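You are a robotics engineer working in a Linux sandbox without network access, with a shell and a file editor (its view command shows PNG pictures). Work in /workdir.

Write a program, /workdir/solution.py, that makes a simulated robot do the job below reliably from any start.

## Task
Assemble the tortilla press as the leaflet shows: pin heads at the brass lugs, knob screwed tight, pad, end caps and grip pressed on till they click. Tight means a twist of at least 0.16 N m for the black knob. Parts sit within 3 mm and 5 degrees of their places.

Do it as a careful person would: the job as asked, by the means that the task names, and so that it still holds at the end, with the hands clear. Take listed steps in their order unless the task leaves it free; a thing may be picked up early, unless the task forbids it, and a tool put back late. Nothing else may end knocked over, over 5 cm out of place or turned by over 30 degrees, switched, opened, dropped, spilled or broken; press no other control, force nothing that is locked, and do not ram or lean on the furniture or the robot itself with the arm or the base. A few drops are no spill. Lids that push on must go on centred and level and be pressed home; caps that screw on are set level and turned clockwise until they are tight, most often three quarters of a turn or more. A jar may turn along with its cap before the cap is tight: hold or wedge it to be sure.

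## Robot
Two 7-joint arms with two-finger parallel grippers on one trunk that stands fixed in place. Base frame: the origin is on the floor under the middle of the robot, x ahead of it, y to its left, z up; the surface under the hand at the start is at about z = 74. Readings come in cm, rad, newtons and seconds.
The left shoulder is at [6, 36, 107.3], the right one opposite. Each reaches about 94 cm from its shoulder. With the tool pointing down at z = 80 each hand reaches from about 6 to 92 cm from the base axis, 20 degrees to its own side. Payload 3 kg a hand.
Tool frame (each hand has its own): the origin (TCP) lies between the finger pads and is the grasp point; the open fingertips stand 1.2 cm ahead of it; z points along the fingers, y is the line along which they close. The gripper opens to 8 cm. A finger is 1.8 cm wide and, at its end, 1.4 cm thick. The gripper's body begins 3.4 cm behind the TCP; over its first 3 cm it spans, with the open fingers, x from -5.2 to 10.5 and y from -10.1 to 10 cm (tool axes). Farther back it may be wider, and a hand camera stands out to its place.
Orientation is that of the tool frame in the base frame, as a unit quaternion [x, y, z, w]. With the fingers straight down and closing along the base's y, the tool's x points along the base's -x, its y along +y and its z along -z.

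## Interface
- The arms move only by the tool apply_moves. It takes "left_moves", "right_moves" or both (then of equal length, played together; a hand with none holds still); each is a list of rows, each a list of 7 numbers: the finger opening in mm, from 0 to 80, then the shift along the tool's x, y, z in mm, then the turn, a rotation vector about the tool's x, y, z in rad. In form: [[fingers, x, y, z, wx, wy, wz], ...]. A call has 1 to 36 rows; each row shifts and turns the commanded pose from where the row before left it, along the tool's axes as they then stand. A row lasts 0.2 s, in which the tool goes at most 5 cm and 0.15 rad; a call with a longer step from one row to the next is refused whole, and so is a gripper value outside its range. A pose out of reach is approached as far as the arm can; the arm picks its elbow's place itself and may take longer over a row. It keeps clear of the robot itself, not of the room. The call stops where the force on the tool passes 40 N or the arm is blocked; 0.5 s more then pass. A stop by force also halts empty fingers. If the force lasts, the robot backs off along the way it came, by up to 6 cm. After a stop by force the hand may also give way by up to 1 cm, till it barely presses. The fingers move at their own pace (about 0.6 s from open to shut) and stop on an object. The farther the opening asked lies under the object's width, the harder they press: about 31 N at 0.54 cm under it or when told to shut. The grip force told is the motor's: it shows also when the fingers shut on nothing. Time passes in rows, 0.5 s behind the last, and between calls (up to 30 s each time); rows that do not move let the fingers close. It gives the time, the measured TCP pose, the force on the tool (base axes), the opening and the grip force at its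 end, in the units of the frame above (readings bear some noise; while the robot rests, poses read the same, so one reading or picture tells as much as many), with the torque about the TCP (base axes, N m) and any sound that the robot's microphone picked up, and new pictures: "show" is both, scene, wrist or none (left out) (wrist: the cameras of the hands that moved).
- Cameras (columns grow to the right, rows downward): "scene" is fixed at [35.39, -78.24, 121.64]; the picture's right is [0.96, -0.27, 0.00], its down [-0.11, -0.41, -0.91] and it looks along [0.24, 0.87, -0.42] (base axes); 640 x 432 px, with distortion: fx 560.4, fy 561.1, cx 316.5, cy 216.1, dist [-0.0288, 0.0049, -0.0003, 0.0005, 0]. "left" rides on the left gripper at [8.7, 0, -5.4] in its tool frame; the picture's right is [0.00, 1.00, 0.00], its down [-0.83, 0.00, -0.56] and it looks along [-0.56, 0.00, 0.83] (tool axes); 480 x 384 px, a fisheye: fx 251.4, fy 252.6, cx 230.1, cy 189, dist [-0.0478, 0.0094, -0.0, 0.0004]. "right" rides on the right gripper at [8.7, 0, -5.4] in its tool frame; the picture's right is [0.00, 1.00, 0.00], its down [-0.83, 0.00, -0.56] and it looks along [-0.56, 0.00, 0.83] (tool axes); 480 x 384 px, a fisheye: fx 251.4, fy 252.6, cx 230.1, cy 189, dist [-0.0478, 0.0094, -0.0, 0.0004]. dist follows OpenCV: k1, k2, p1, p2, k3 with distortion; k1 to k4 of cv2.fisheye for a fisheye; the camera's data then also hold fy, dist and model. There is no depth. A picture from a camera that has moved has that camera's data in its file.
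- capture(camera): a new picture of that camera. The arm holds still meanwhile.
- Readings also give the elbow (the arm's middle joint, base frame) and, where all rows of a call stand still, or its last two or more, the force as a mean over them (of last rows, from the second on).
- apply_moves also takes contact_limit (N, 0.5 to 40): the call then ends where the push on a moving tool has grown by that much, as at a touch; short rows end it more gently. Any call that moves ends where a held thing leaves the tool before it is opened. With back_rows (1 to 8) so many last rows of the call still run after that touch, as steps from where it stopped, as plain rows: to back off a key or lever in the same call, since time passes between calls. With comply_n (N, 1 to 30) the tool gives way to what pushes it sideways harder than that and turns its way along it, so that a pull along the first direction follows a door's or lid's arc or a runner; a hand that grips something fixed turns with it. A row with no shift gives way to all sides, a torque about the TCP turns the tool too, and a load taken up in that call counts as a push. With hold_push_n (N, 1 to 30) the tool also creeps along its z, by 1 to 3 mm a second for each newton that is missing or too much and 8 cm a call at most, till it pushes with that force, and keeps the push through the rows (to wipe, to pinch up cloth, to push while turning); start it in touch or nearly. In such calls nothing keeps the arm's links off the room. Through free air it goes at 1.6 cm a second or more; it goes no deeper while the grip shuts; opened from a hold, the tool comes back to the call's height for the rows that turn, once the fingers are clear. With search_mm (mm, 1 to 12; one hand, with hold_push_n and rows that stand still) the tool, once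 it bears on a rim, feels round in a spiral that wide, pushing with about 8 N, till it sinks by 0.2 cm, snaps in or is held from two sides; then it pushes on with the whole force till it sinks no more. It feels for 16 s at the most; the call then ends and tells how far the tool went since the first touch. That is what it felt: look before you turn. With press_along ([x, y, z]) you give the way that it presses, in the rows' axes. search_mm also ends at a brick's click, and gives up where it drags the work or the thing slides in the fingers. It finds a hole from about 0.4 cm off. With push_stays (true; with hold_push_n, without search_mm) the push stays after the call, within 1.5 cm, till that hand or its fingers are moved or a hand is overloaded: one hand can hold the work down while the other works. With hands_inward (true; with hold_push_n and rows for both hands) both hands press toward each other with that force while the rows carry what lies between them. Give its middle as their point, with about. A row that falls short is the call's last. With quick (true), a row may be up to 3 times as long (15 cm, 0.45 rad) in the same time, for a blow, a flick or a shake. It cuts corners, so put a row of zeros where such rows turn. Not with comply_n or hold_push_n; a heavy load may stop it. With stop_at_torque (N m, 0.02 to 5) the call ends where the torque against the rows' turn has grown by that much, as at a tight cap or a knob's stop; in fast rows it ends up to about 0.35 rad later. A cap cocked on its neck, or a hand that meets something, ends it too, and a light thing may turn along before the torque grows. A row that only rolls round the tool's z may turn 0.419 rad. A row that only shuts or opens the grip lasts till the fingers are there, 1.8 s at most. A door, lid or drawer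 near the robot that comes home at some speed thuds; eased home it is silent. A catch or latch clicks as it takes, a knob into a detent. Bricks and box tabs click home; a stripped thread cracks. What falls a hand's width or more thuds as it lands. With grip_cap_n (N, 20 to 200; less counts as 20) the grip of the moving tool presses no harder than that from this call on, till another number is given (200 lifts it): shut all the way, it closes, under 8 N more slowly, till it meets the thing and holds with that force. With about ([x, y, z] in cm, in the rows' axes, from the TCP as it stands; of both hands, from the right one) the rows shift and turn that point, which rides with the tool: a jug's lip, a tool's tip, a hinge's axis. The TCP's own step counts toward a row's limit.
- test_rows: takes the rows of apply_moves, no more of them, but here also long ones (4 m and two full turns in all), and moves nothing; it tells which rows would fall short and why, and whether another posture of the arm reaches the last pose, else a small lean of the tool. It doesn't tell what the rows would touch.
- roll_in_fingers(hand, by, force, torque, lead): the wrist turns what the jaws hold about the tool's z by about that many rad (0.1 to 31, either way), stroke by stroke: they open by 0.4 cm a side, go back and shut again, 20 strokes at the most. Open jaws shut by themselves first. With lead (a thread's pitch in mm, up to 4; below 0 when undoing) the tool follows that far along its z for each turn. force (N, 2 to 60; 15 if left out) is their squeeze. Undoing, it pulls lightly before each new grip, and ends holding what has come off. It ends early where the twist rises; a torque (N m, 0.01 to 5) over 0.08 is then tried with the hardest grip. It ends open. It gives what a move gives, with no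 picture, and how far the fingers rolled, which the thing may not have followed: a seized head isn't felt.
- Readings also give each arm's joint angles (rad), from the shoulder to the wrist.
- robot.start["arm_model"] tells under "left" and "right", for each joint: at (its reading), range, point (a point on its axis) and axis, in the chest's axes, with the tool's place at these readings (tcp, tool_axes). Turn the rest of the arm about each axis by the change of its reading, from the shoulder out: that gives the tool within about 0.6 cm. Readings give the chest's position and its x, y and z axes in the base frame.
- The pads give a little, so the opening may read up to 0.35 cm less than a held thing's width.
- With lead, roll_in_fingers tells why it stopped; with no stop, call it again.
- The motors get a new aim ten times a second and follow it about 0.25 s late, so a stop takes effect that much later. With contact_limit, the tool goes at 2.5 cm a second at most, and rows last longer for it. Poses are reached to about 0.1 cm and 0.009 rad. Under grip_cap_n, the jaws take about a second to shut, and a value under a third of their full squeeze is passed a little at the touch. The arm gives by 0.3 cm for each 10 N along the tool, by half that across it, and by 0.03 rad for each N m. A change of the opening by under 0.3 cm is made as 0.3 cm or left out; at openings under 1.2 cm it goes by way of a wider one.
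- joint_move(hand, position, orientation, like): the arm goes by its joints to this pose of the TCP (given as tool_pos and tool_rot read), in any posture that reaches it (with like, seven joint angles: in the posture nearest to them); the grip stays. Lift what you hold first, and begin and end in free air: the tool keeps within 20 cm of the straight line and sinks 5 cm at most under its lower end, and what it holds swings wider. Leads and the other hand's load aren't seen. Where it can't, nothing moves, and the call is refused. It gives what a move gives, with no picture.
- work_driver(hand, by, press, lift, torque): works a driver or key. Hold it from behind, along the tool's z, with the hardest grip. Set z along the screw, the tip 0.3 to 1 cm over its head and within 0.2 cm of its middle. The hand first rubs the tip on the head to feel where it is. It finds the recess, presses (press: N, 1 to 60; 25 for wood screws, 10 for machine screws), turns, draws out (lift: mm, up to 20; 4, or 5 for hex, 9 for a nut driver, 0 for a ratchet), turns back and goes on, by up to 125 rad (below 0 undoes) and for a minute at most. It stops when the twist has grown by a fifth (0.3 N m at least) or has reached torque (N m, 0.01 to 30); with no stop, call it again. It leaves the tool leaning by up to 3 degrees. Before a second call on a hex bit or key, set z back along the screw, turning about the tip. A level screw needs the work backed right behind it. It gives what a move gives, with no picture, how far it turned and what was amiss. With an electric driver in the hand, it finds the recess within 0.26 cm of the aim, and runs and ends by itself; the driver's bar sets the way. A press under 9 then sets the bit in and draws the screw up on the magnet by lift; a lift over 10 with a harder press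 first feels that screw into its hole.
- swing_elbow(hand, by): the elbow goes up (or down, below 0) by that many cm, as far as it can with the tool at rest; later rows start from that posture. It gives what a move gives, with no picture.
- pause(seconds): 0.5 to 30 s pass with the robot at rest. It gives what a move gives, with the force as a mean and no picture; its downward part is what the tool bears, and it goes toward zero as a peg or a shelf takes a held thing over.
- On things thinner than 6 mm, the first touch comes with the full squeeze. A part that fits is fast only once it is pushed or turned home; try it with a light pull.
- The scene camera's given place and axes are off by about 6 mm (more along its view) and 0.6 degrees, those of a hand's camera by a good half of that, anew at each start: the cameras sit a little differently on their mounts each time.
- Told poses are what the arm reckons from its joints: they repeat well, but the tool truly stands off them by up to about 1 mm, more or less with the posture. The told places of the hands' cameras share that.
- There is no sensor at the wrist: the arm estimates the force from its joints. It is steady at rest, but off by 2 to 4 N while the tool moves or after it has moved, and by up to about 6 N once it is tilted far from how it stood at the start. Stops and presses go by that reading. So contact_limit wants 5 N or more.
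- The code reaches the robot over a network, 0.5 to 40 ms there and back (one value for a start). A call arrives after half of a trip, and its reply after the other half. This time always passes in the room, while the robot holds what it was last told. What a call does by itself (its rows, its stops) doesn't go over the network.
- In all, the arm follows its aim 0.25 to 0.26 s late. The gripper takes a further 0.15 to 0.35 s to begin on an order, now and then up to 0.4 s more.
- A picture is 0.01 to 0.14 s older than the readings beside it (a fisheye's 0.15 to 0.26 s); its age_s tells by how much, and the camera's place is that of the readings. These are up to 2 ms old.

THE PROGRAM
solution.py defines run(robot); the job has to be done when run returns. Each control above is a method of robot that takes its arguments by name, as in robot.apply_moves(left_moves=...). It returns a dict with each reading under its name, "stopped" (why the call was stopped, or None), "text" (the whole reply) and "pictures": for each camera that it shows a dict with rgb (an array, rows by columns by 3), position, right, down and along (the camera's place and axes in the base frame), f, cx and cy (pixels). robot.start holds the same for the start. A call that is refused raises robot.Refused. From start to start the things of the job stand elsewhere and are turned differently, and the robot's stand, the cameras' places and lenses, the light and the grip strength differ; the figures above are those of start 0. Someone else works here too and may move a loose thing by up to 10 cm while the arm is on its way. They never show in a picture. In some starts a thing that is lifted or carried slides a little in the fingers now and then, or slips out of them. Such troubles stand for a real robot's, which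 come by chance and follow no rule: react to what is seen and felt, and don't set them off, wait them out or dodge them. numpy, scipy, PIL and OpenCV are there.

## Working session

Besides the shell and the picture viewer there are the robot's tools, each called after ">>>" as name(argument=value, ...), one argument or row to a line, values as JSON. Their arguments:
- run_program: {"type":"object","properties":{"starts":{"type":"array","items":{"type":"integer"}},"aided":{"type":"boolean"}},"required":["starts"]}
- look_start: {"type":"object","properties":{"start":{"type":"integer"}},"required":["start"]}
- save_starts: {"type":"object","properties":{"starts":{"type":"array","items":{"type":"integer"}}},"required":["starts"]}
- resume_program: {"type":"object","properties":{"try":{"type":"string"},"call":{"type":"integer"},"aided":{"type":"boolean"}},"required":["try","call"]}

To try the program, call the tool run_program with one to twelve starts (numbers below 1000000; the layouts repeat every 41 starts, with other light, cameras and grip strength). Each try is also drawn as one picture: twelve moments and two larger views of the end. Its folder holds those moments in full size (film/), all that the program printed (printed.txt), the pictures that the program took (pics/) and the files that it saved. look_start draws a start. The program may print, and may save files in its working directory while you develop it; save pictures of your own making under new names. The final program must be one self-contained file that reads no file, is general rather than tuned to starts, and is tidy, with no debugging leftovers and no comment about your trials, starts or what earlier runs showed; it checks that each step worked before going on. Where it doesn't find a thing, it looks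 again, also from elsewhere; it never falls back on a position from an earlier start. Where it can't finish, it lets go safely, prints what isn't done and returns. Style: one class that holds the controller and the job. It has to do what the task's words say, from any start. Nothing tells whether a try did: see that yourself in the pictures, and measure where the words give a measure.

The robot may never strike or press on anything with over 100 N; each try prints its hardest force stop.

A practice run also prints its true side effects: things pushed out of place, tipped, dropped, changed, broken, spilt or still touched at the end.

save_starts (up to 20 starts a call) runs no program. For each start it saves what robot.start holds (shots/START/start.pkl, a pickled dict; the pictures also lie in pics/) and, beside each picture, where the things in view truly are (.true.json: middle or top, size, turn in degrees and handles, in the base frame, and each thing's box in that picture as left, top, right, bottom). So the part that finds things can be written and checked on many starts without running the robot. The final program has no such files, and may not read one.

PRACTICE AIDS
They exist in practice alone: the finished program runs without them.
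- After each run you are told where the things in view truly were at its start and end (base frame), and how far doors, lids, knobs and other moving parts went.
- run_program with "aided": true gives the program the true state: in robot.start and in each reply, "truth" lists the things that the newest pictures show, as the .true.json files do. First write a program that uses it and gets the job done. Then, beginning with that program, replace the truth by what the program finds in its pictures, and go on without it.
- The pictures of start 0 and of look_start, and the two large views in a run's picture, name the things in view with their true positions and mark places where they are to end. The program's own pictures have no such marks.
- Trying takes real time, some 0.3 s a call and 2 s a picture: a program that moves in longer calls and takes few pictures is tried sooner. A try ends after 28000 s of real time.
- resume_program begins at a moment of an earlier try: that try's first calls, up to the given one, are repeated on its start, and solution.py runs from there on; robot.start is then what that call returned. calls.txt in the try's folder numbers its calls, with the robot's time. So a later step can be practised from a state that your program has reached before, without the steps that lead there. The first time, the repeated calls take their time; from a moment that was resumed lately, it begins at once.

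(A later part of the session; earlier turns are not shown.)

```bash
cd /workdir; ls; wc -l src/*.py; cat mk.sh; cat src/a_geometry.py
```

```text
dev
lg
m0.png
m1.png
mk.sh
pics
py
runs
shots
solution.py
src
start0
tab.py
  241 src/a_geometry.py
  207 src/b_seeing.py
  172 src/c_planning.py
  604 src/d_job.py
 1224 total
#!/bin/bash
# ./mk.sh        -> clean solution.py ;  ./mk.sh dev [tail] -> with recorder ; always refreshes dev/sol.py for offline use
cd /workdir
cat src/*.py > dev/sol.py
if [ "$1" = dev ]; then cat dev/sol.py dev/tail.py ${2:+dev/$2.py} > solution.py; elif [ "$1" = clean ]; then cp dev/sol.py solution.py; fi
"""Assembles the tortilla press in the leaflet's order, guided by the two hand cameras.

Lengths are in cm and angles in degrees; a pose is a 4 x 4 matrix. Parts are found by fitting
their edges to the pictures. A step that goes wrong raises RuntimeError and is taken up again.
"""
from itertools import product
from types import SimpleNamespace

import cv2
import numpy as np
from numpy.linalg import inv, norm
from scipy.spatial.transform import Rotation

X, Y, Z = range(3)


# ---------------------------------------------------------------- poses and solids

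def unit(v):
    return v / (norm(v, axis=-1, keepdims=True) + 1e-12)


def shift(x=0.0, y=0.0, z=0.0):
    pose = np.eye(4)
    pose[:3, 3] = x, y, z
    return pose


def twist(vector):
    """The pose made of a shift and a rotation vector in rad."""
    pose = shift(*vector[:3])
    pose[:3, :3] = Rotation.from_rotvec(vector[3:]).as_matrix()
    return pose


def untwist(pose):
    return np.r_[pose[:3, 3], Rotation.from_matrix(pose[:3, :3]).as_rotvec()]


def turn(axis, degrees):
    return twist(np.eye(6)[3 + axis] * np.radians(degrees))


def carry(pose, points):
    """Points of a frame in its parent's; a stack of poses gives a stack of point sets."""
    return np.asarray(points) @ pose[..., :3, :3].swapaxes(-1, -2) + (pose[:3, 3] if pose.ndim == 2 else pose[..., None, :3, 3])


def heading(pose):
    return np.degrees(np.arctan2(-pose[..., 0, 1], pose[..., 1, 1]))


def level(pose):
    return shift(*pose[:3, 3]) @ turn(Z, heading(pose))


def apart(a, b):
    return norm(a[:2, 3] - b[:2, 3])


def circle(radius, n, centre=(0, 0), phase=0.0):
    angles = (np.arange(n) + phase) * 2 * np.pi / n
    return np.array(centre) + radius * np.column_stack([np.cos(angles), np.sin(angles)])


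def loft(axis, *sections):
    """A convex solid through (height, outline) sections that are stacked along an axis."""
    return np.array([np.insert(np.array(outline, float), axis, h, axis=1) for h, outline in sections])


def rectangle(x0, x1, y0, y1):
    return [(x0, y0), (x1, y0), (x1, y1), (x0, y1)]


def prism(axis, outline, low, high):
    return loft(axis, (low, outline), (high, outline))


def box(x0, x1, y0, y1, z0, z1):
    return prism(Z, rectangle(x0, x1, y0, y1), z0, z1)


def lathe(axis, profile, n=24, centre=(0, 0)):
    return loft(axis, *[(h, circle(radius, n, centre)) for h, radius in profile])


def ring(axis, height, facing, radius, centre=(0, 0), n=16):
    """A round mark on a face, such as the rim of a hole."""
    return loft(axis, (height + 0.03 * facing, circle(radius, n, centre)))[0], np.eye(3)[axis] * facing


def make_shape(solids, rings=(), step=0.25):
    """Points along all edges, with the faces that meet there, and the solids' bounding planes."""
    edges, planes = [], []
    for index, solid in enumerate(solids):
        following = np.roll(solid, -1, axis=1)
        middles = (solid[:-1] + following[1:]) / 2
        sides = unit(np.cross(following[1:] - solid[:-1], solid[1:] - following[:-1]))
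        sides *= np.sign(((middles - solid.mean((0, 1))) * sides).sum(-1))[..., None]
        end = unit(np.cross(solid[0, 1] - solid[0, 0], solid[0, 2] - solid[0, 1]))
        end *= np.sign(end @ (solid[-1, 0] - solid[0, 0]))
        faces = np.concatenate([0 * sides[:1] - end, sides, 0 * sides[:1] + end])
        edges += [(solid, following, faces[:-1], faces[1:], index),
                  (solid[:-1], solid[1:], sides, np.roll(sides, 1, axis=1), index)]
        normals = np.vstack([-end, end, sides.reshape(-1, 3)])
        planes.append((normals, (normals * np.vstack([solid[0, 0], solid[-1, 0], middles.reshape(-1, 3)])).sum(1)))
    edges += [(rim, np.roll(rim, -1, axis=0), 0 * rim + facing, 0 * rim + facing, -1) for rim, facing in rings]
    start, stop, front, back = (np.vstack([edge[k].reshape(-1, 3) for edge in edges]) for k in range(4))
    owner = np.concatenate([np.full(edge[0].size // 3, edge[4]) for edge in edges])
    length = norm(stop - start, axis=1)
    count = np.maximum(1, np.round(length / step)).astype(int)
    of = np.repeat(np.arange(len(start)), count)
    along = np.concatenate([(np.arange(n) + 0.5) / n for n in count])
    centre = (start.min(0) + start.max(0)) / 2
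    return SimpleNamespace(
        points=start[of] + (stop - start)[of] * along[:, None], tangent=unit(stop - start)[of],
        length=(length / count)[of], front=front[of], back=back[of], owner=owner[of],
        crease=(((front * back).sum(1) < 0.8) | (owner < 0))[of], planes=planes, solids=solids, rings=rings, corners=start,
        centre=centre, radius=norm(start - centre, axis=1).max())


def hidden(shape, points, eye, owner=None, grow=0.02):
    """Which of the points the shape hides from the eye; all in the shape's own frame."""
    result = np.zeros(len(points), bool)
    if (norm(np.cross(unit(points - eye), shape.centre - eye), axis=1) < shape.radius + grow).any():
        for index, (normals, offsets) in enumerate(shape.planes):
            rate = (eye - points) @ normals.T + 1e-9
            crossing = (offsets + grow - points @ normals.T) / rate
            enters, leaves = np.where(rate < 0, crossing, 0).max(1, initial=0), np.where(rate > 0, crossing, 1).min(1, initial=1)
            result |= (enters < leaves) & (owner != index)
    return result


def finger_shape(opening):
    """Both fingers in the tool frame."""
    def section(side, inner, outer):
        return rectangle(-0.92, 0.92, side * (opening / 2 + inner), side * (opening / 2 + outer))
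    return make_shape([loft(Z, (low, section(side, *below)), (high, section(side, *above))) for side in (-1, 1)
                       for low, below, high, above in ((-0.8, (0, 1.6), 1.1, (0, 1.4)), (-2.2, (1.7, 3.0), -0.6, (0.3, 1.7)),
                                                       (-3.4, (1.7, 3.1), -2.2, (1.7, 3.0)))], step=0.6)


# ---------------------------------------------------------------- the kit

TABLE, BOARD = 74.0, 75.4                # heights of the table top and of the board's top
BOARD_HALF = np.array([18.0, 41.0])
LUG, LUG_SIDE = 10.42, 2.14              # a lug's distance from the base's middle, and its outer face
SHORT, TALL = shift(-LUG, 0, 3.87), shift(LUG, 0, 6.6)
STUD = (-2.0, -5.2)
UPRIGHT = np.eye(4)
DOWN = turn(Y, 180)                      # the tool pointing down, its camera toward -x

# How a part's colour stands out from wood, as weights of log(G), log(R/G) and log(G/B).
RED, BLACK, WHITE = (0, 2.5, 0), (-1.5, 0, -0.5), (1, -1, -3)
STEEL, BROWN, PALE = (0, -2, -4), (-2, 3, 0), (3, 3.5, -1)


def base_shape():
    solids = [lathe(Z, [(1.2, 8.5), (2.35, 8.5)], 72), box(LUG - 0.75, LUG + 0.75, -0.86, 0.86, 2.15, 5.77)]
    rings = [ring(Z, 2.37, 1, 8.23, n=72)]
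    for x, _, z in (SHORT[:3, 3], TALL[:3, 3]):
        solids.append(box(np.sign(x) * 8, x + np.sign(x) * 1.2, -LUG_SIDE, LUG_SIDE, 1.2, 2.15))
        arch = [(x - 1.2, 2.15), (x + 1.2, 2.15), *circle(1.2, 24, (x, z))[:13]]
        for side in (-1, 1):
            solids.append(prism(Y, arch, side * 0.86, side * LUG_SIDE))
            rings += [ring(Y, side * LUG_SIDE, side, 0.43, (x, z)), ring(Y, side * 0.86, -side, 0.43, (x, z))]
    return make_shape(solids, rings)


def lid_shape():
    solids = [lathe(Z, [(0, 8.5), (0.8, 8.5)], 72), lathe(Z, [(0.8, 7.5), (0.95, 7.5)], 72),
              box(-7, 7, -0.8, 0.8, 0.95, 2.73), box(-LUG + 1.07, -7, -0.8, 0.8, 1.0, 2.18),
              box(-LUG - 1.07, -LUG + 1.07, -0.8, 0.8, 0.38, 2.52), lathe(Z, [(0.95, 0.3), (2.05, 0.3)], 16, STUD)]
    solids += [box(x - 0.22, x + 0.22, -0.8, 0.8, 2.73, 3.0) for x in (-2.33, 1.35)]
    return make_shape(solids, [ring(Y, side * 0.8, side, 0.43, (-LUG, 1.45)) for side in (-1, 1)])


def kind(shape, colour, outline, posts, rests, grasp=(0, 0, 0), width=0.0, yaws=(0, 180), even=False):
    """A kind of part. outline: its length and width from above; posts: (x, y, radius, top) of upright
    cylinders that hold it; rests: (height, roll, pitch) of the ways it may lie, the wanted one first;
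    grasp: where the TCP takes it, width: the opening then, and yaws: the hand's turns on it, the best
    first; even: whether it is the same for all those turns."""
    return SimpleNamespace(
        shape=shape, colour=np.array(colour, np.float32), outline=outline, posts=np.array(posts, float), width=width,
        rests=[shift(z=height) @ turn(X, roll) @ turn(Y, pitch) for height, roll, pitch in rests], even=even,
        grasps=np.array([shift(*grasp) @ turn(Z, yaw) @ DOWN for yaw in yaws]))


KINDS = {
    "board": kind(make_shape([box(-18, 18, -41, 41, -1.4, 0)], step=1.0), PALE, (82, 36), [], [(0, 0, 0)]),
    "base": kind(base_shape(), STEEL, (16, 16),
                 [(0, 0, 8.5, 2.4)] + [(x, y, 1.7, z + 1.2) for x, _, z in (SHORT[:3, 3], TALL[:3, 3]) for y in (-1, 1)],
                 [(0, 0, 0)]),
    "lid": kind(lid_shape(), RED, (16, 16), [(0, 0, 8.5, 1)] + [(x, 0, 1.3, 3) for x in np.linspace(-LUG, 6, 6)],
                [(0, 0, 0)], (-0.6, 0, 2.3), 1.6),
    "pin": kind(make_shape([lathe(X, [(-1.1, 0.9), (0, 0.9)]), lathe(X, [(0, 0.38), (5.3, 0.38), (5.8, 0.17)])]),
                STEEL, (7.4, 1.2), [(-0.5, 0, 1.1, 0.9), (2, 0, 0.8, 0.4), (4.8, 0, 1, 0.4)],
                [(1.6, 0, 0), (0.9, 0, 5.6), (1.1, 0, -90)], (-0.95, 0, 0.4), 1.7),
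    "cap": kind(make_shape([prism(X, circle(0.924, 6), -0.9, 0.9)], [ring(X, 0.9, 1, 0.4)], 0.15),
                BLACK, (2.1, 2.1), [(0, 0, 1.3, 0.8)], [(0.8, 0, 0), (0.9, 0, 90), (0.9, 0, -90)],
                (-0.15, 0, 0.55), 1.72, (180, 0)),
    "pad": kind(make_shape([box(-1.5, 1.5, -1.15, 1.15, 1.25, 1.8), box(-1.5, 1.5, -1.15, -0.85, 0, 1.25),
                            box(-1.5, 1.5, 0.85, 1.15, 0, 1.25)], step=0.2),
                WHITE, (3, 3), [(0, 0, 1.9, 1.8)], [(0, 0, 0), (1.15, 90, 0), (1.8, 180, 0), (1.5, 0, 90)],
                (0, 0, 1.7), 2.25, even=True),
    "knob": kind(make_shape([lathe(Z, [(0.7, 1.57), (2.55, 1.57), (2.8, 1.35)]), lathe(Z, [(0, 1.0), (0.7, 1.0)])],
                            [ring(Z, 0, -1, 0.35)]),
                 BLACK, (3.4, 3.4), [(0, 0, 1.7, 2.8)], [(0, 0, 0), (1.57, 90, 0), (2.8, 180, 0)],
                 (0, 0, 2.0), 3.17, range(0, 360, 45), even=True),
    "lever": kind(make_shape([box(-7.4, 11.4, -0.8, 0.8, -0.8, 0.8), lathe(X, [(-11.4, 0.3), (-11, 0.55), (-7.4, 0.55)])],
                             [ring(Y, side * 0.8, side, 0.43, (LUG, 0)) for side in (-1, 1)]),
                  STEEL, (23, 1.8), [(x, 0, 1.3, 0.8) for x in np.linspace(-LUG, LUG, 9)], [(0.8, 0, 0)],
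                  (3.0, 0, 0.55), 1.58),
    "grip": kind(make_shape([prism(X, circle(1.407, 8, phase=0.5), -4.25, 4.25)], [ring(X, 4.25, 1, 0.6)]),
                 BROWN, (8.8, 2.8), [(x, 0, 1.8, 1.3) for x in (-3, 0, 3)], [(1.3, 0, 0), (4.25, 0, 90), (4.25, 0, -90)],
                 (0.5, 0, 0.3), 2.57),
}
CRADLE = np.array([(1.0, 0, 1.2, 0.2), (4.3, 0, 1.2, 0.2)])     # the posts on which a pin waits


def step(name, host, seat, way, entry, joint):
    """A step of the leaflet: the part goes along way, in its own axes, to the seat on its host. It first meets
    the host entry cm before that; joint is that place. seat and joint are in the base's frame."""
    return SimpleNamespace(name=name, kind=KINDS[name], host=host, seat=seat, way=np.array(way), entry=entry, joint=joint)


def hinge(lug):
    return [step("pin", "base", lug @ shift(y=-LUG_SIDE) @ turn(Z, 90), AHEAD, 5.8, lug),
            step("cap", "base", lug @ shift(y=3.51) @ turn(Z, -90), AHEAD, 1.05, lug)]


AHEAD, BELOW = (1, 0, 0), (0, 0, -1)
LID, LEVER = shift(z=2.4), shift(z=6.6)
STEPS = [step("lid", "base", LID, BELOW, 2.3, SHORT),
         *hinge(SHORT),
         step("pad", "lid", LID @ shift(-0.5, 0, 1.48), BELOW, 1.55, LID @ shift(-0.5, 0, 2.7)),
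         step("knob", "lid", LID @ shift(*STUD, 1.45), BELOW, 0.6, LID @ shift(*STUD, 2)),
         step("lever", "base", LEVER, BELOW, 2.0, TALL),
         *hinge(TALL),
         step("grip", "lever", LEVER @ shift(-11.65), AHEAD, 4.0, LEVER @ shift(-11.4))]
BACKSTOP = shift(LUG + 2.25, 0, 6.0)     # where a second hand stands behind the tall lugs
```

```bash
cd /workdir; cat src/b_seeing.py
```

```text
# ---------------------------------------------------------------- seeing

# How far a part may be from its guessed pose: cm along, then degrees about, three axes.
LYING, FITTED, HELD = (1, 1, 0.002, 0.01, 0.01, 8), (0.2, 0.2, 0.1, 0.5, 0.5, 1.5), (0.12, 0.08, 0.3, 1, 3, 0.5)
SEEN, GLIMPSED = 0.36, 0.25              # shares of its edges by which a part counts as found; less will do for a big one


def make_view(picture, mount, screens, hand):
    """A hand camera's picture, ready for measuring. mount corrects the camera's told pose, and screens
    are the (shape, pose) pairs that stand in its way."""
    rgb = picture["rgb"].astype(np.float32)
    red, green, blue = cv2.split(np.log(cv2.GaussianBlur(rgb, (0, 0), 0.8) + 6))
    told = np.eye(4)
    told[:3] = np.column_stack([picture[key] for key in ("right", "down", "along", "position")])
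    return SimpleNamespace(
        camera=told @ mount, focal=np.array([picture["f"], picture["fy"]]), bend=[*picture["dist"][::-1], 1],
        centre=np.array([picture["cx"], picture["cy"]]), tints=cv2.merge([green, red - green, green - blue]),
        tones=cv2.GaussianBlur(np.sqrt(rgb + 8) * 16, (0, 0), 0.6), screens=list(screens), hand=hand, flows={})


def project(view, pose, points):
    """The pixels of points that are given in the frame pose."""
    points = carry(inv(view.camera) @ pose, points)
    radius = np.hypot(points[..., :1], points[..., 1:2]) + 1e-9
    angle = np.arctan2(radius, points[..., 2:])
    return points[..., :2] * angle * np.polyval(view.bend, angle ** 2) / radius * view.focal + view.centre


def in_frame(view, pixels):
    """Which pixels lie in the lens's circle and clear of the gripper's body."""
    offset = pixels - view.centre
    return ((norm(offset, axis=-1) < 232) & (offset[..., 1] < 168 - offset[..., 0] ** 2 / 1000)
            & (pixels.min(-1) > 5) & (pixels[..., 0] < view.tones.shape[1] - 6))


def sample(image, pixels, how=cv2.INTER_LINEAR):
    return cv2.remap(image, pixels.astype(np.float32), None, how)


def cover(view, bodies, margin):
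    """A mask of the pixels that the placed shapes take up."""
    mask = np.zeros(view.tones.shape[:2], np.uint8)
    for shape, pose in bodies:
        pixels = project(view, pose, shape.points).clip(-2000, 2000).astype(np.int32)
        for solid in range(len(shape.planes)):
            cv2.fillConvexPoly(mask, cv2.convexHull(pixels[shape.owner == solid]), 1)
    return cv2.dilate(mask, np.ones((2 * margin + 1,) * 2, np.uint8))


def outline(view, shape, pose, others=()):
    """The edge points of a placed shape that a view shows, with their pixels, normals and weights."""
    eye = carry(inv(pose), view.camera[:3, 3])
    ray = unit(eye - shape.points)
    front, back = (ray * shape.front).sum(1), (ray * shape.back).sum(1)
    rim = front * back < 0
    index = np.flatnonzero(rim | (shape.crease & (np.minimum(front, back) > 0.15)))
    index = index[in_frame(view, project(view, pose, shape.points[index]))]
    index = index[~hidden(shape, shape.points[index], eye, shape.owner[index])]
    for other, other_pose in [*view.screens, *others]:
        relative = inv(other_pose) @ pose
        index = index[~hidden(other, carry(relative, shape.points[index]), carry(relative, eye), grow=0.06)]
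    points = shape.points[index]
    pixels = project(view, pose, points)
    stroke = project(view, pose, points + shape.tangent[index] * shape.length[index, None]) - pixels
    return SimpleNamespace(points=points, pixels=pixels, normals=unit(stroke[:, ::-1] * [-1, 1]),
                           weights=norm(stroke, axis=1) * np.where(rim[index], 1, 0.5))


def agreement(view, pixels, normals, blur):
    """From -1 to 1: how clearly the picture has an edge with these normals at these pixels."""
    if blur not in view.flows:
        smooth = cv2.GaussianBlur(view.tones, (0, 0), blur)
        across, down = cv2.Sobel(smooth, -1, 1, 0), cv2.Sobel(smooth, -1, 0, 1)
        xx, yy, xy = (across * across).sum(2), (down * down).sum(2), (across * down).sum(2)
        view.flows[blur] = cv2.merge([xx - yy, 2 * xy]) / (xx + yy + 6 * np.median(xx + yy))[..., None]
    doubled = np.column_stack([normals[:, 0] ** 2 - normals[:, 1] ** 2, 2 * normals.prod(1)])
    return (sample(view.flows[blur], pixels) * doubled).sum(-1)


def snap(view, edge, reach):
    """How far along its normal each edge point finds the picture's edge, and how clear that is."""
    steps = np.arange(-reach - 1, reach + 1.1, 0.5)
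    line = edge.pixels[:, None] + steps[:, None] * edge.normals[:, None]
    beside = edge.normals[:, None, ::-1] * [-1, 1]
    profile = sum(sample(view.tones, line + k * beside, cv2.INTER_CUBIC) for k in (-1, 0, 1))
    slope = norm(profile[:, 2:] - profile[:, :-2], axis=2)
    before, here, after, steps = slope[:, :-2], slope[:, 1:-1], slope[:, 2:], steps[2:-2]
    merit = ((here >= before) & (here > after)) * np.sqrt(here) * np.exp(-(steps / reach) ** 2)
    best = np.arange(len(merit)), merit.argmax(1)
    offset = steps[best[1]] + (before - after)[best] / np.minimum((before - 2 * here + after)[best], -1e-3) / 4
    found = edge.pixels + offset[:, None] * edge.normals
    return offset, agreement(view, found[None], edge.normals, 0.7)[0].clip(0) * (merit[best] > 0)


def adjust(views, shape, place, spread, others=(), reaches=(6, 4, 3, 2, 2)):
    """Finds the values that lay a shape's edges on the pictures. place(values, k) is the shape's pose
    in view k; spread tells how far each value may plausibly lie from 0."""
    values, prior = np.zeros(len(spread)), np.diag(1 / np.square(spread))
    for reach in reaches:
        slopes, misses, weights = [np.zeros((0, len(spread)))], [[]], [[]]
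        for k, view in enumerate(views):
            edge = outline(view, shape, place(values, k), others)
            if len(edge.points):
                offset, clarity = snap(view, edge, reach)
                moved = [project(view, place(values + step, k), edge.points) for step in np.eye(len(values)) * 1e-4]
                slopes.append(((np.array(moved) - edge.pixels) * edge.normals).sum(2).T / 1e-4)
                misses.append(offset)
                weights.append(clarity * edge.weights / 12)
        slopes, misses, weights = np.vstack(slopes), np.concatenate(misses), np.concatenate(weights)
        change = np.zeros(len(values))
        for _ in range(5):
            trusted = slopes.T * weights / (1 + ((misses - slopes @ change) * 4 / reach) ** 2)
            change = np.linalg.solve(trusted @ slopes + prior, trusted @ misses - prior @ values)
        values += change
    return values


def judge(views, shape, pose, others=()):
    """A fit: the pose, the share of its edges that the pictures show, and the evidence for it."""
    found = length = 0.0
    for view in views:
        edge = outline(view, shape, pose, others)
        if len(edge.points):
            offset, clarity = snap(view, edge, 2)
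            found += edge.weights @ (clarity * np.exp(-offset ** 2 / 3))
            length += edge.weights.sum()
    return SimpleNamespace(pose=pose, share=found / (length + 15), evidence=found - 0.3 * length)


def refine(views, shape, pose, spread, pivot=None, others=()):
    """The fit near a pose. spread refers to the frame pivot, or else to the room's axes at the shape's middle."""
    pivot = shift(*carry(pose, shape.centre)) if pivot is None else pivot
    inner = inv(pivot) @ pose
    values = adjust(views, shape, lambda values, k: pivot @ twist(values) @ inner,
                    np.r_[spread[:3], np.radians(spread[3:])], others)
    return judge(views, shape, pivot @ twist(values) @ inner, others)


def search(views, shape, poses, moves, others=()):
    """Each pose shifted by that of the moves which suits the pictures best; the most promising first."""
    results = []
    for pose in poses:
        total, length = np.zeros(len(moves)), 15.0
        for view in views:
            edge = outline(view, shape, pose, others)
            if len(edge.points):
                slopes = np.array([project(view, shift(*step) @ pose, edge.points) - edge.pixels for step in np.eye(3) / 2])
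                blur = np.clip(round(0.2 * np.median(norm(slopes, axis=2).max(0)), 0), 1, 2)
                total += agreement(view, edge.pixels + np.tensordot(moves * 2, slopes, 1), edge.normals, blur) @ edge.weights
                length += edge.weights.sum()
        results.append((total.max() / length, shift(*moves[total.argmax()]) @ pose))
    return [pose for _, pose in sorted(results, key=lambda result: -result[0])]


def lattice(reach, step, axes=np.eye(3)[:2]):
    """Shifts on a square grid in the plane of two axes."""
    ticks = np.arange(-round(reach / step), round(reach / step) + 1) * step
    return np.array(list(product(ticks, ticks))) @ axes


def spots(views, kind, frame, half, step, bodies=()):
    """The likeliest places for a kind of part in the plane of a frame, by its colour and size from above."""
    grid = np.stack(np.meshgrid(*(np.arange(-h, h, step) for h in half), [0], indexing="ij"), -1)[:, :, 0]
    total, weight = np.zeros((2, *grid.shape[:2]))
    for view in views:
        pixels = project(view, frame, grid)
        clear = in_frame(view, pixels) & (sample(cover(view, [*view.screens, *bodies], 2), pixels, cv2.INTER_NEAREST) == 0)
        if clear.any():
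            tint = sample(view.tints, pixels) @ kind.colour
            nearness = clear * (30 / norm(carry(frame, grid) - view.camera[:3, 3], axis=-1)) ** 6
            total += nearness * (tint - np.median(tint[clear]))
            weight += nearness
    known, top = (weight > 0).astype(np.float32), (total / (weight + 1e-9)).astype(np.float32)
    length, width = kind.outline
    band = np.clip(width / 2, 0.8, 2.5)
    ticks = step * np.arange(-(count := int((np.hypot(length, width) / 2 + band) / step)), count + 1)
    offsets = np.stack(np.meshgrid(ticks, ticks, [0], indexing="ij"), -1)[:, :, 0]
    best = np.full(top.shape, -9.0)
    for yaw in np.linspace(0, 180, 1 + int(min(2 * (length - width) / band, 45)), endpoint=False):
        u, v, _ = carry(turn(Z, -yaw), offsets).transpose(2, 0, 1)
        past_end, past_side = np.abs(u) - length / 2, np.abs(v) - width / 2
        outside = np.hypot(u, v) - width / 2 if length == width else np.maximum(past_end, past_side)
        sector = np.where(past_end > past_side, u > 0, 2 + (v > 0))
        zones = [(outside <= 0) & (outside > -2 * band)] + [(outside > 0) & (outside < band) & (sector == k) for k in range(4)]
        amounts, shares = (np.array([cv2.filter2D(image, -1, zone / zone.sum(), borderType=cv2.BORDER_CONSTANT) for zone in zones])
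                           for image in (top, known))
        means = amounts / np.maximum(shares, 0.3)
        best = np.maximum(best, (means[0] - (means[1:].max(0) + means[1:].mean(0)) / 2) * shares[0].clip(0, 0.6) / 0.6)
    size = 2 * int(min(max(width, 0.4 * length), 10) / step / 2 + 2) + 1
    peaks = [tuple(peak) for peak in np.argwhere(best == cv2.dilate(best, np.ones((size, size))))]
    return sorted(((best[peak], carry(frame, grid[peak])) for peak in peaks), key=lambda spot: -spot[0])


def settle(views, kind, point, ground, others=()):
    """The best fit of a part that lies about at a point, among all its ways to lie and turn."""
    shape, starts = kind.shape, []
    eye = min((view.camera[:3, 3] for view in views), key=lambda eye: norm(eye - point))
    for rest, yaw in product(kind.rests, np.linspace(0, 360, int(max(18, 8 * min(shape.radius, 15))), endpoint=False)):
        lying = shift(z=ground) @ turn(Z, yaw) @ rest
        centre = carry(lying, shape.centre)
        starts.append(shift(*(eye + (point - eye) * (centre - eye)[Z] / (point - eye)[Z] - centre)) @ lying)
    reach = 1.1 + 0.12 * min(shape.radius, 15)
    likely = search(views, shape, starts, lattice(reach, reach / 7), others)
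    fits = [refine(views, shape, pose, LYING, others=others) for pose in likely[:12 if shape.radius < 5 else 4]]
    return max(fits, key=lambda fit: fit.evidence)
```

```bash
cd /workdir; cat src/c_planning.py
```

```text
# ---------------------------------------------------------------- reach and room

SIDE = {"left": 1, "right": -1}
OTHER = {"left": "right", "right": "left"}
SHOULDER = {hand: np.array([6.0, 36.0 * side, 107.3]) for hand, side in SIDE.items()}
PARK = {hand: shift(38, 36 * side, 103) @ DOWN for hand, side in SIDE.items()}
FLIPS = np.array([DOWN, turn(Z, 180) @ DOWN])
TOO_HARD = 10.0                          # the effort of a pose that can't be had


def arm_line(hand, tools):
    """From the shoulder to the wrist."""
    return tools[..., :3, 3] - 21 * tools[..., :3, 2] - SHOULDER[hand]


def bearing(hand, tools):
    line = arm_line(hand, tools)
    return np.degrees(np.arctan2(line[..., 1], line[..., 0]))


def wrist_roll(hand, tools):
    """The last joint's turn from the middle of its range."""
    return (heading(tools) - bearing(hand, tools) + 45 * SIDE[hand] + 180) % 360 - 180


def posture(hand, tool):
    """Joint angles to aim at: the elbow up, and never farther out than the shoulder."""
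    across = -SIDE[hand] * np.radians(bearing(hand, tool))
    swing = max(across, 0) * np.clip((norm(arm_line(hand, tool)) - 40) / 15, 0, 1)
    return [swing, 0, across - swing, 2, 0, 0.6, np.radians(SIDE[hand] * wrist_roll(hand, tool) - 45)]


def berth(hand, tools, others):
    """How far the other hand stays from this arm, seen from above; below 0 where they cross."""
    own, other = tools[..., :2, 3] - SHOULDER[hand][:2], others[..., :2, 3] - SHOULDER[hand][:2]
    way = unit(own)
    aside = SIDE[hand] * (way[..., 1] * other[..., 0] - way[..., 0] * other[..., 1])
    beyond = ((other - own) * way).sum(-1)
    return np.where(beyond > 0, np.hypot(aside, beyond), aside)


def hand_balls(opening):
    """(x, y, z, radius) of balls that stand for the gripper, its camera, its fingers and the wrist."""
    return np.array([(0, y, -5.9, 2.5) for y in np.linspace(-7.6, 7.6, 5)] + [(-3, 0, -6.6, 2.4), (8.4, 0, -6.3, 2.4)]
                    + [(0, side * (opening / 2 + out), z, 1.1) for side in (-1, 1) for out, z in ((0.7, 0.1), (2.2, -2.2))]
                    + [(0, 0, -14, 5.5), (-8.8, 0, -21, 7)])


def price(*strains):
    """Turns strains, 0 at ease and 1 at a limit, into an effort."""
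    strain = np.max(np.broadcast_arrays(0, *strains), axis=0)
    return np.where(strain > 1, TOO_HARD + 2 * strain, strain ** 2)


def effort(hand, tools, board, others=None):
    """How near tool poses come to the arm's limits, to the other arm and to the leaflet, which leans away
    behind the board."""
    others = PARK[OTHER[hand]] if others is None else others
    reach = norm(arm_line(hand, tools), axis=-1)
    between = np.minimum(berth(hand, tools, others), berth(OTHER[hand], others, tools))
    balls = carry(inv(board) @ tools, hand_balls(0)[:7, :3])
    overhang = (balls[..., X] - 0.45 * balls[..., Z]).max(-1) - BOARD_HALF[X]
    roll = np.abs(wrist_roll(hand, tools))
    return price((reach - 72) / 7, (38 - reach) / 8, (roll - 120) / 32, roll / 600, (19 - between) / 5, (overhang + 2) / 2.5)


def within_reach(hand, tool):
    """A pose like this upright one that the arm takes with ease."""
    line = tool[:2, 3] - SHOULDER[hand][:2]
    tool = shift(*line * (np.clip(norm(line), 34, 75) / norm(line) - 1)) @ tool
    roll = wrist_roll(hand, tool)
    return tool @ turn(Z, roll - np.clip(roll, -145, 145))


def posts_at(posts, pose):
    """Posts in the parent frame of a pose; the pose may be tipped over."""
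    tops = carry(pose, posts[:, [0, 1, 3]])[:, Z] + posts[:, 2] * norm(pose[Z, :2])
    return np.column_stack([carry(pose, posts[:, [0, 1, 3]] * [1, 1, 0.5])[:, :2], posts[:, 2], tops])


def crowding(tools, opening, posts):
    """The effort of keeping the hand clear of posts."""
    balls = hand_balls(opening)
    centres, gaps = carry(tools, balls[:, :3]), np.inf
    for x, y, radius, top in posts:
        aside = np.hypot(centres[..., X] - x, centres[..., Y] - y) - radius
        gaps = np.minimum(gaps, np.maximum(aside, centres[..., Z] - top))
    return price((1.3 - (gaps - balls[:, 3]).min(-1)) / 1.0)


def elbow_room(own, poses, posts):
    """The least gap, seen from above, between a part's posts at these poses and other posts."""
    centres, gaps = carry(poses, own[:, :3] * [1, 1, 0]), np.inf
    for x, y, radius, _ in posts:
        gaps = np.minimum(gaps, np.hypot(centres[..., X] - x, centres[..., Y] - y) - radius)
    return (gaps - own[:, 2]).min(-1)


def inset(board, points):
    """How far points lie inside the board's edge."""
    return (BOARD_HALF - np.abs(carry(inv(board), points)[..., :2])).min(-1)


def taking(kind, poses, board, posts, frames=UPRIGHT):
    """The efforts [..., hand, grasp] of picking a part up at these poses. The posts are given in frames."""
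    tools = poses[..., None, :, :] @ kind.grasps
    cramped = crowding(inv(frames)[..., None, :, :] @ tools, kind.width + 1.6, posts)
    return np.stack([effort(hand, tools, board) + cramped for hand in SIDE], -2)


def seating(step, presses, board):
    """The efforts [..., hand, grasp] of doing a step on the press at these poses."""
    ends = [presses[..., None, :, :] @ (step.seat @ shift(*-step.way * back) @ step.kind.grasps) for back in (0, step.entry + 1.5)]
    efforts = []
    for hand in SIDE:
        efforts.append(np.maximum(*(effort(hand, tools, board) for tools in ends)))
        if step.name == "grip":
            stops = presses[..., None, :, :] @ (BACKSTOP @ FLIPS)
            efforts[-1] += effort(OTHER[hand], stops, board, ends[0][..., :1, :, :]).min(-1, keepdims=True)
    return np.stack(efforts, -2) + (0 if step.kind.even else np.array([0, 0.3]))


def pairing(kind, take, seat):
    """The efforts [..., hand, grasp] of taking a part and seating it with that same hold."""
    return take + (seat.min(-1, keepdims=True) if kind.even else seat)


def job_effort(presses, board, loose):
    """The effort of all steps with the base at these poses; a part may be put down on the way and taken anew."""
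    own = np.vstack([KINDS["base"].posts] + [posts_at(step.kind.posts, step.seat) for step in STEPS if step.way[Z]])
    total, waiting = 0.0, list(loose)
    for step in STEPS:
        seat = seating(step, presses, board)
        part = next((part for part in waiting if part.name == step.name), None)
        if part is None:
            total += seat.min((-1, -2))
            continue
        waiting = [other for other in waiting if other is not part]
        take = taking(step.kind, level(part.pose), board, own, presses)
        handover = 4.0 if step.name == "lid" else 1.2
        total += np.minimum(pairing(step.kind, take, seat).min((-1, -2)), take.min((-1, -2)) + seat.min((-1, -2)) + handover)
    return total


def plan_drag(press, board, loose, posts):
    """The best way to move the base, if any is worth it: a hand lifts one pair of lugs a little, swings the base
    about the far foot, pulls or pushes it along and swings it again. Gives the hand, its grasp and the poses."""
    angles, lengths, own = np.arange(7) * 15, np.arange(9) * 2.0, KINDS["base"].posts
    pulls = np.array([[shift(sign * length) for length in lengths] for sign in (1, -1)])
    least, plan = job_effort(press, board, loose), None
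    for lug in (SHORT, TALL):
        foot = shift(-lug[X, 3])
        swings = np.array([[foot @ turn(Z, sign * angle) @ inv(foot) for angle in angles] for sign in (1, -1)])
        poses = press @ swings[:, :, None, None, None, None] @ pulls[:, :, None, None] @ swings
        _, first, _, pull, _, second = np.indices(poses.shape[:-2])
        footing, room = inset(board, (poses @ foot)[..., :3, 3]), elbow_room(own, poses, posts)
        barred = (room < min(2.0, room.flat[0] - 0.1)) | (footing < np.where(first + second, 1.0, min(1.0, footing.flat[0])))
        standing = ~barred & (inset(board, carry(poses, [(-LUG, 0, 0), (LUG, 0, 0)])).min(-1) > 1.5)
        totals = np.full(barred.shape, np.inf)
        totals[standing] = job_effort(poses[standing], board, loose) + (2.5 + 0.08 * (first + pull + second))[standing]
        for hand, grasp in product(SIDE, shift(lug[X, 3], 0, lug[Z, 3] - 1.5) @ FLIPS):
            efforts = effort(hand, poses @ grasp, board) + TOO_HARD * barred
            worst = np.maximum(np.maximum(np.maximum.accumulate(efforts[:, :, :1, :1, :1, :1], 1),
                                          np.maximum.accumulate(efforts[..., :1, :1], 3)), np.maximum.accumulate(efforts, 5))
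            costs = np.where(worst < TOO_HARD, totals + worst, np.inf)
            if costs.min() < least:
                a, i, b, j, c, k = np.unravel_index(costs.argmin(), costs.shape)
                least, plan = costs.min(), (hand, grasp, [*poses[a, :i, 0, 0, 0, 0], *poses[a, i, b, :j, 0, 0],
                                                          *poses[a, i, b, j, c, :k + 1]])
    return plan
```

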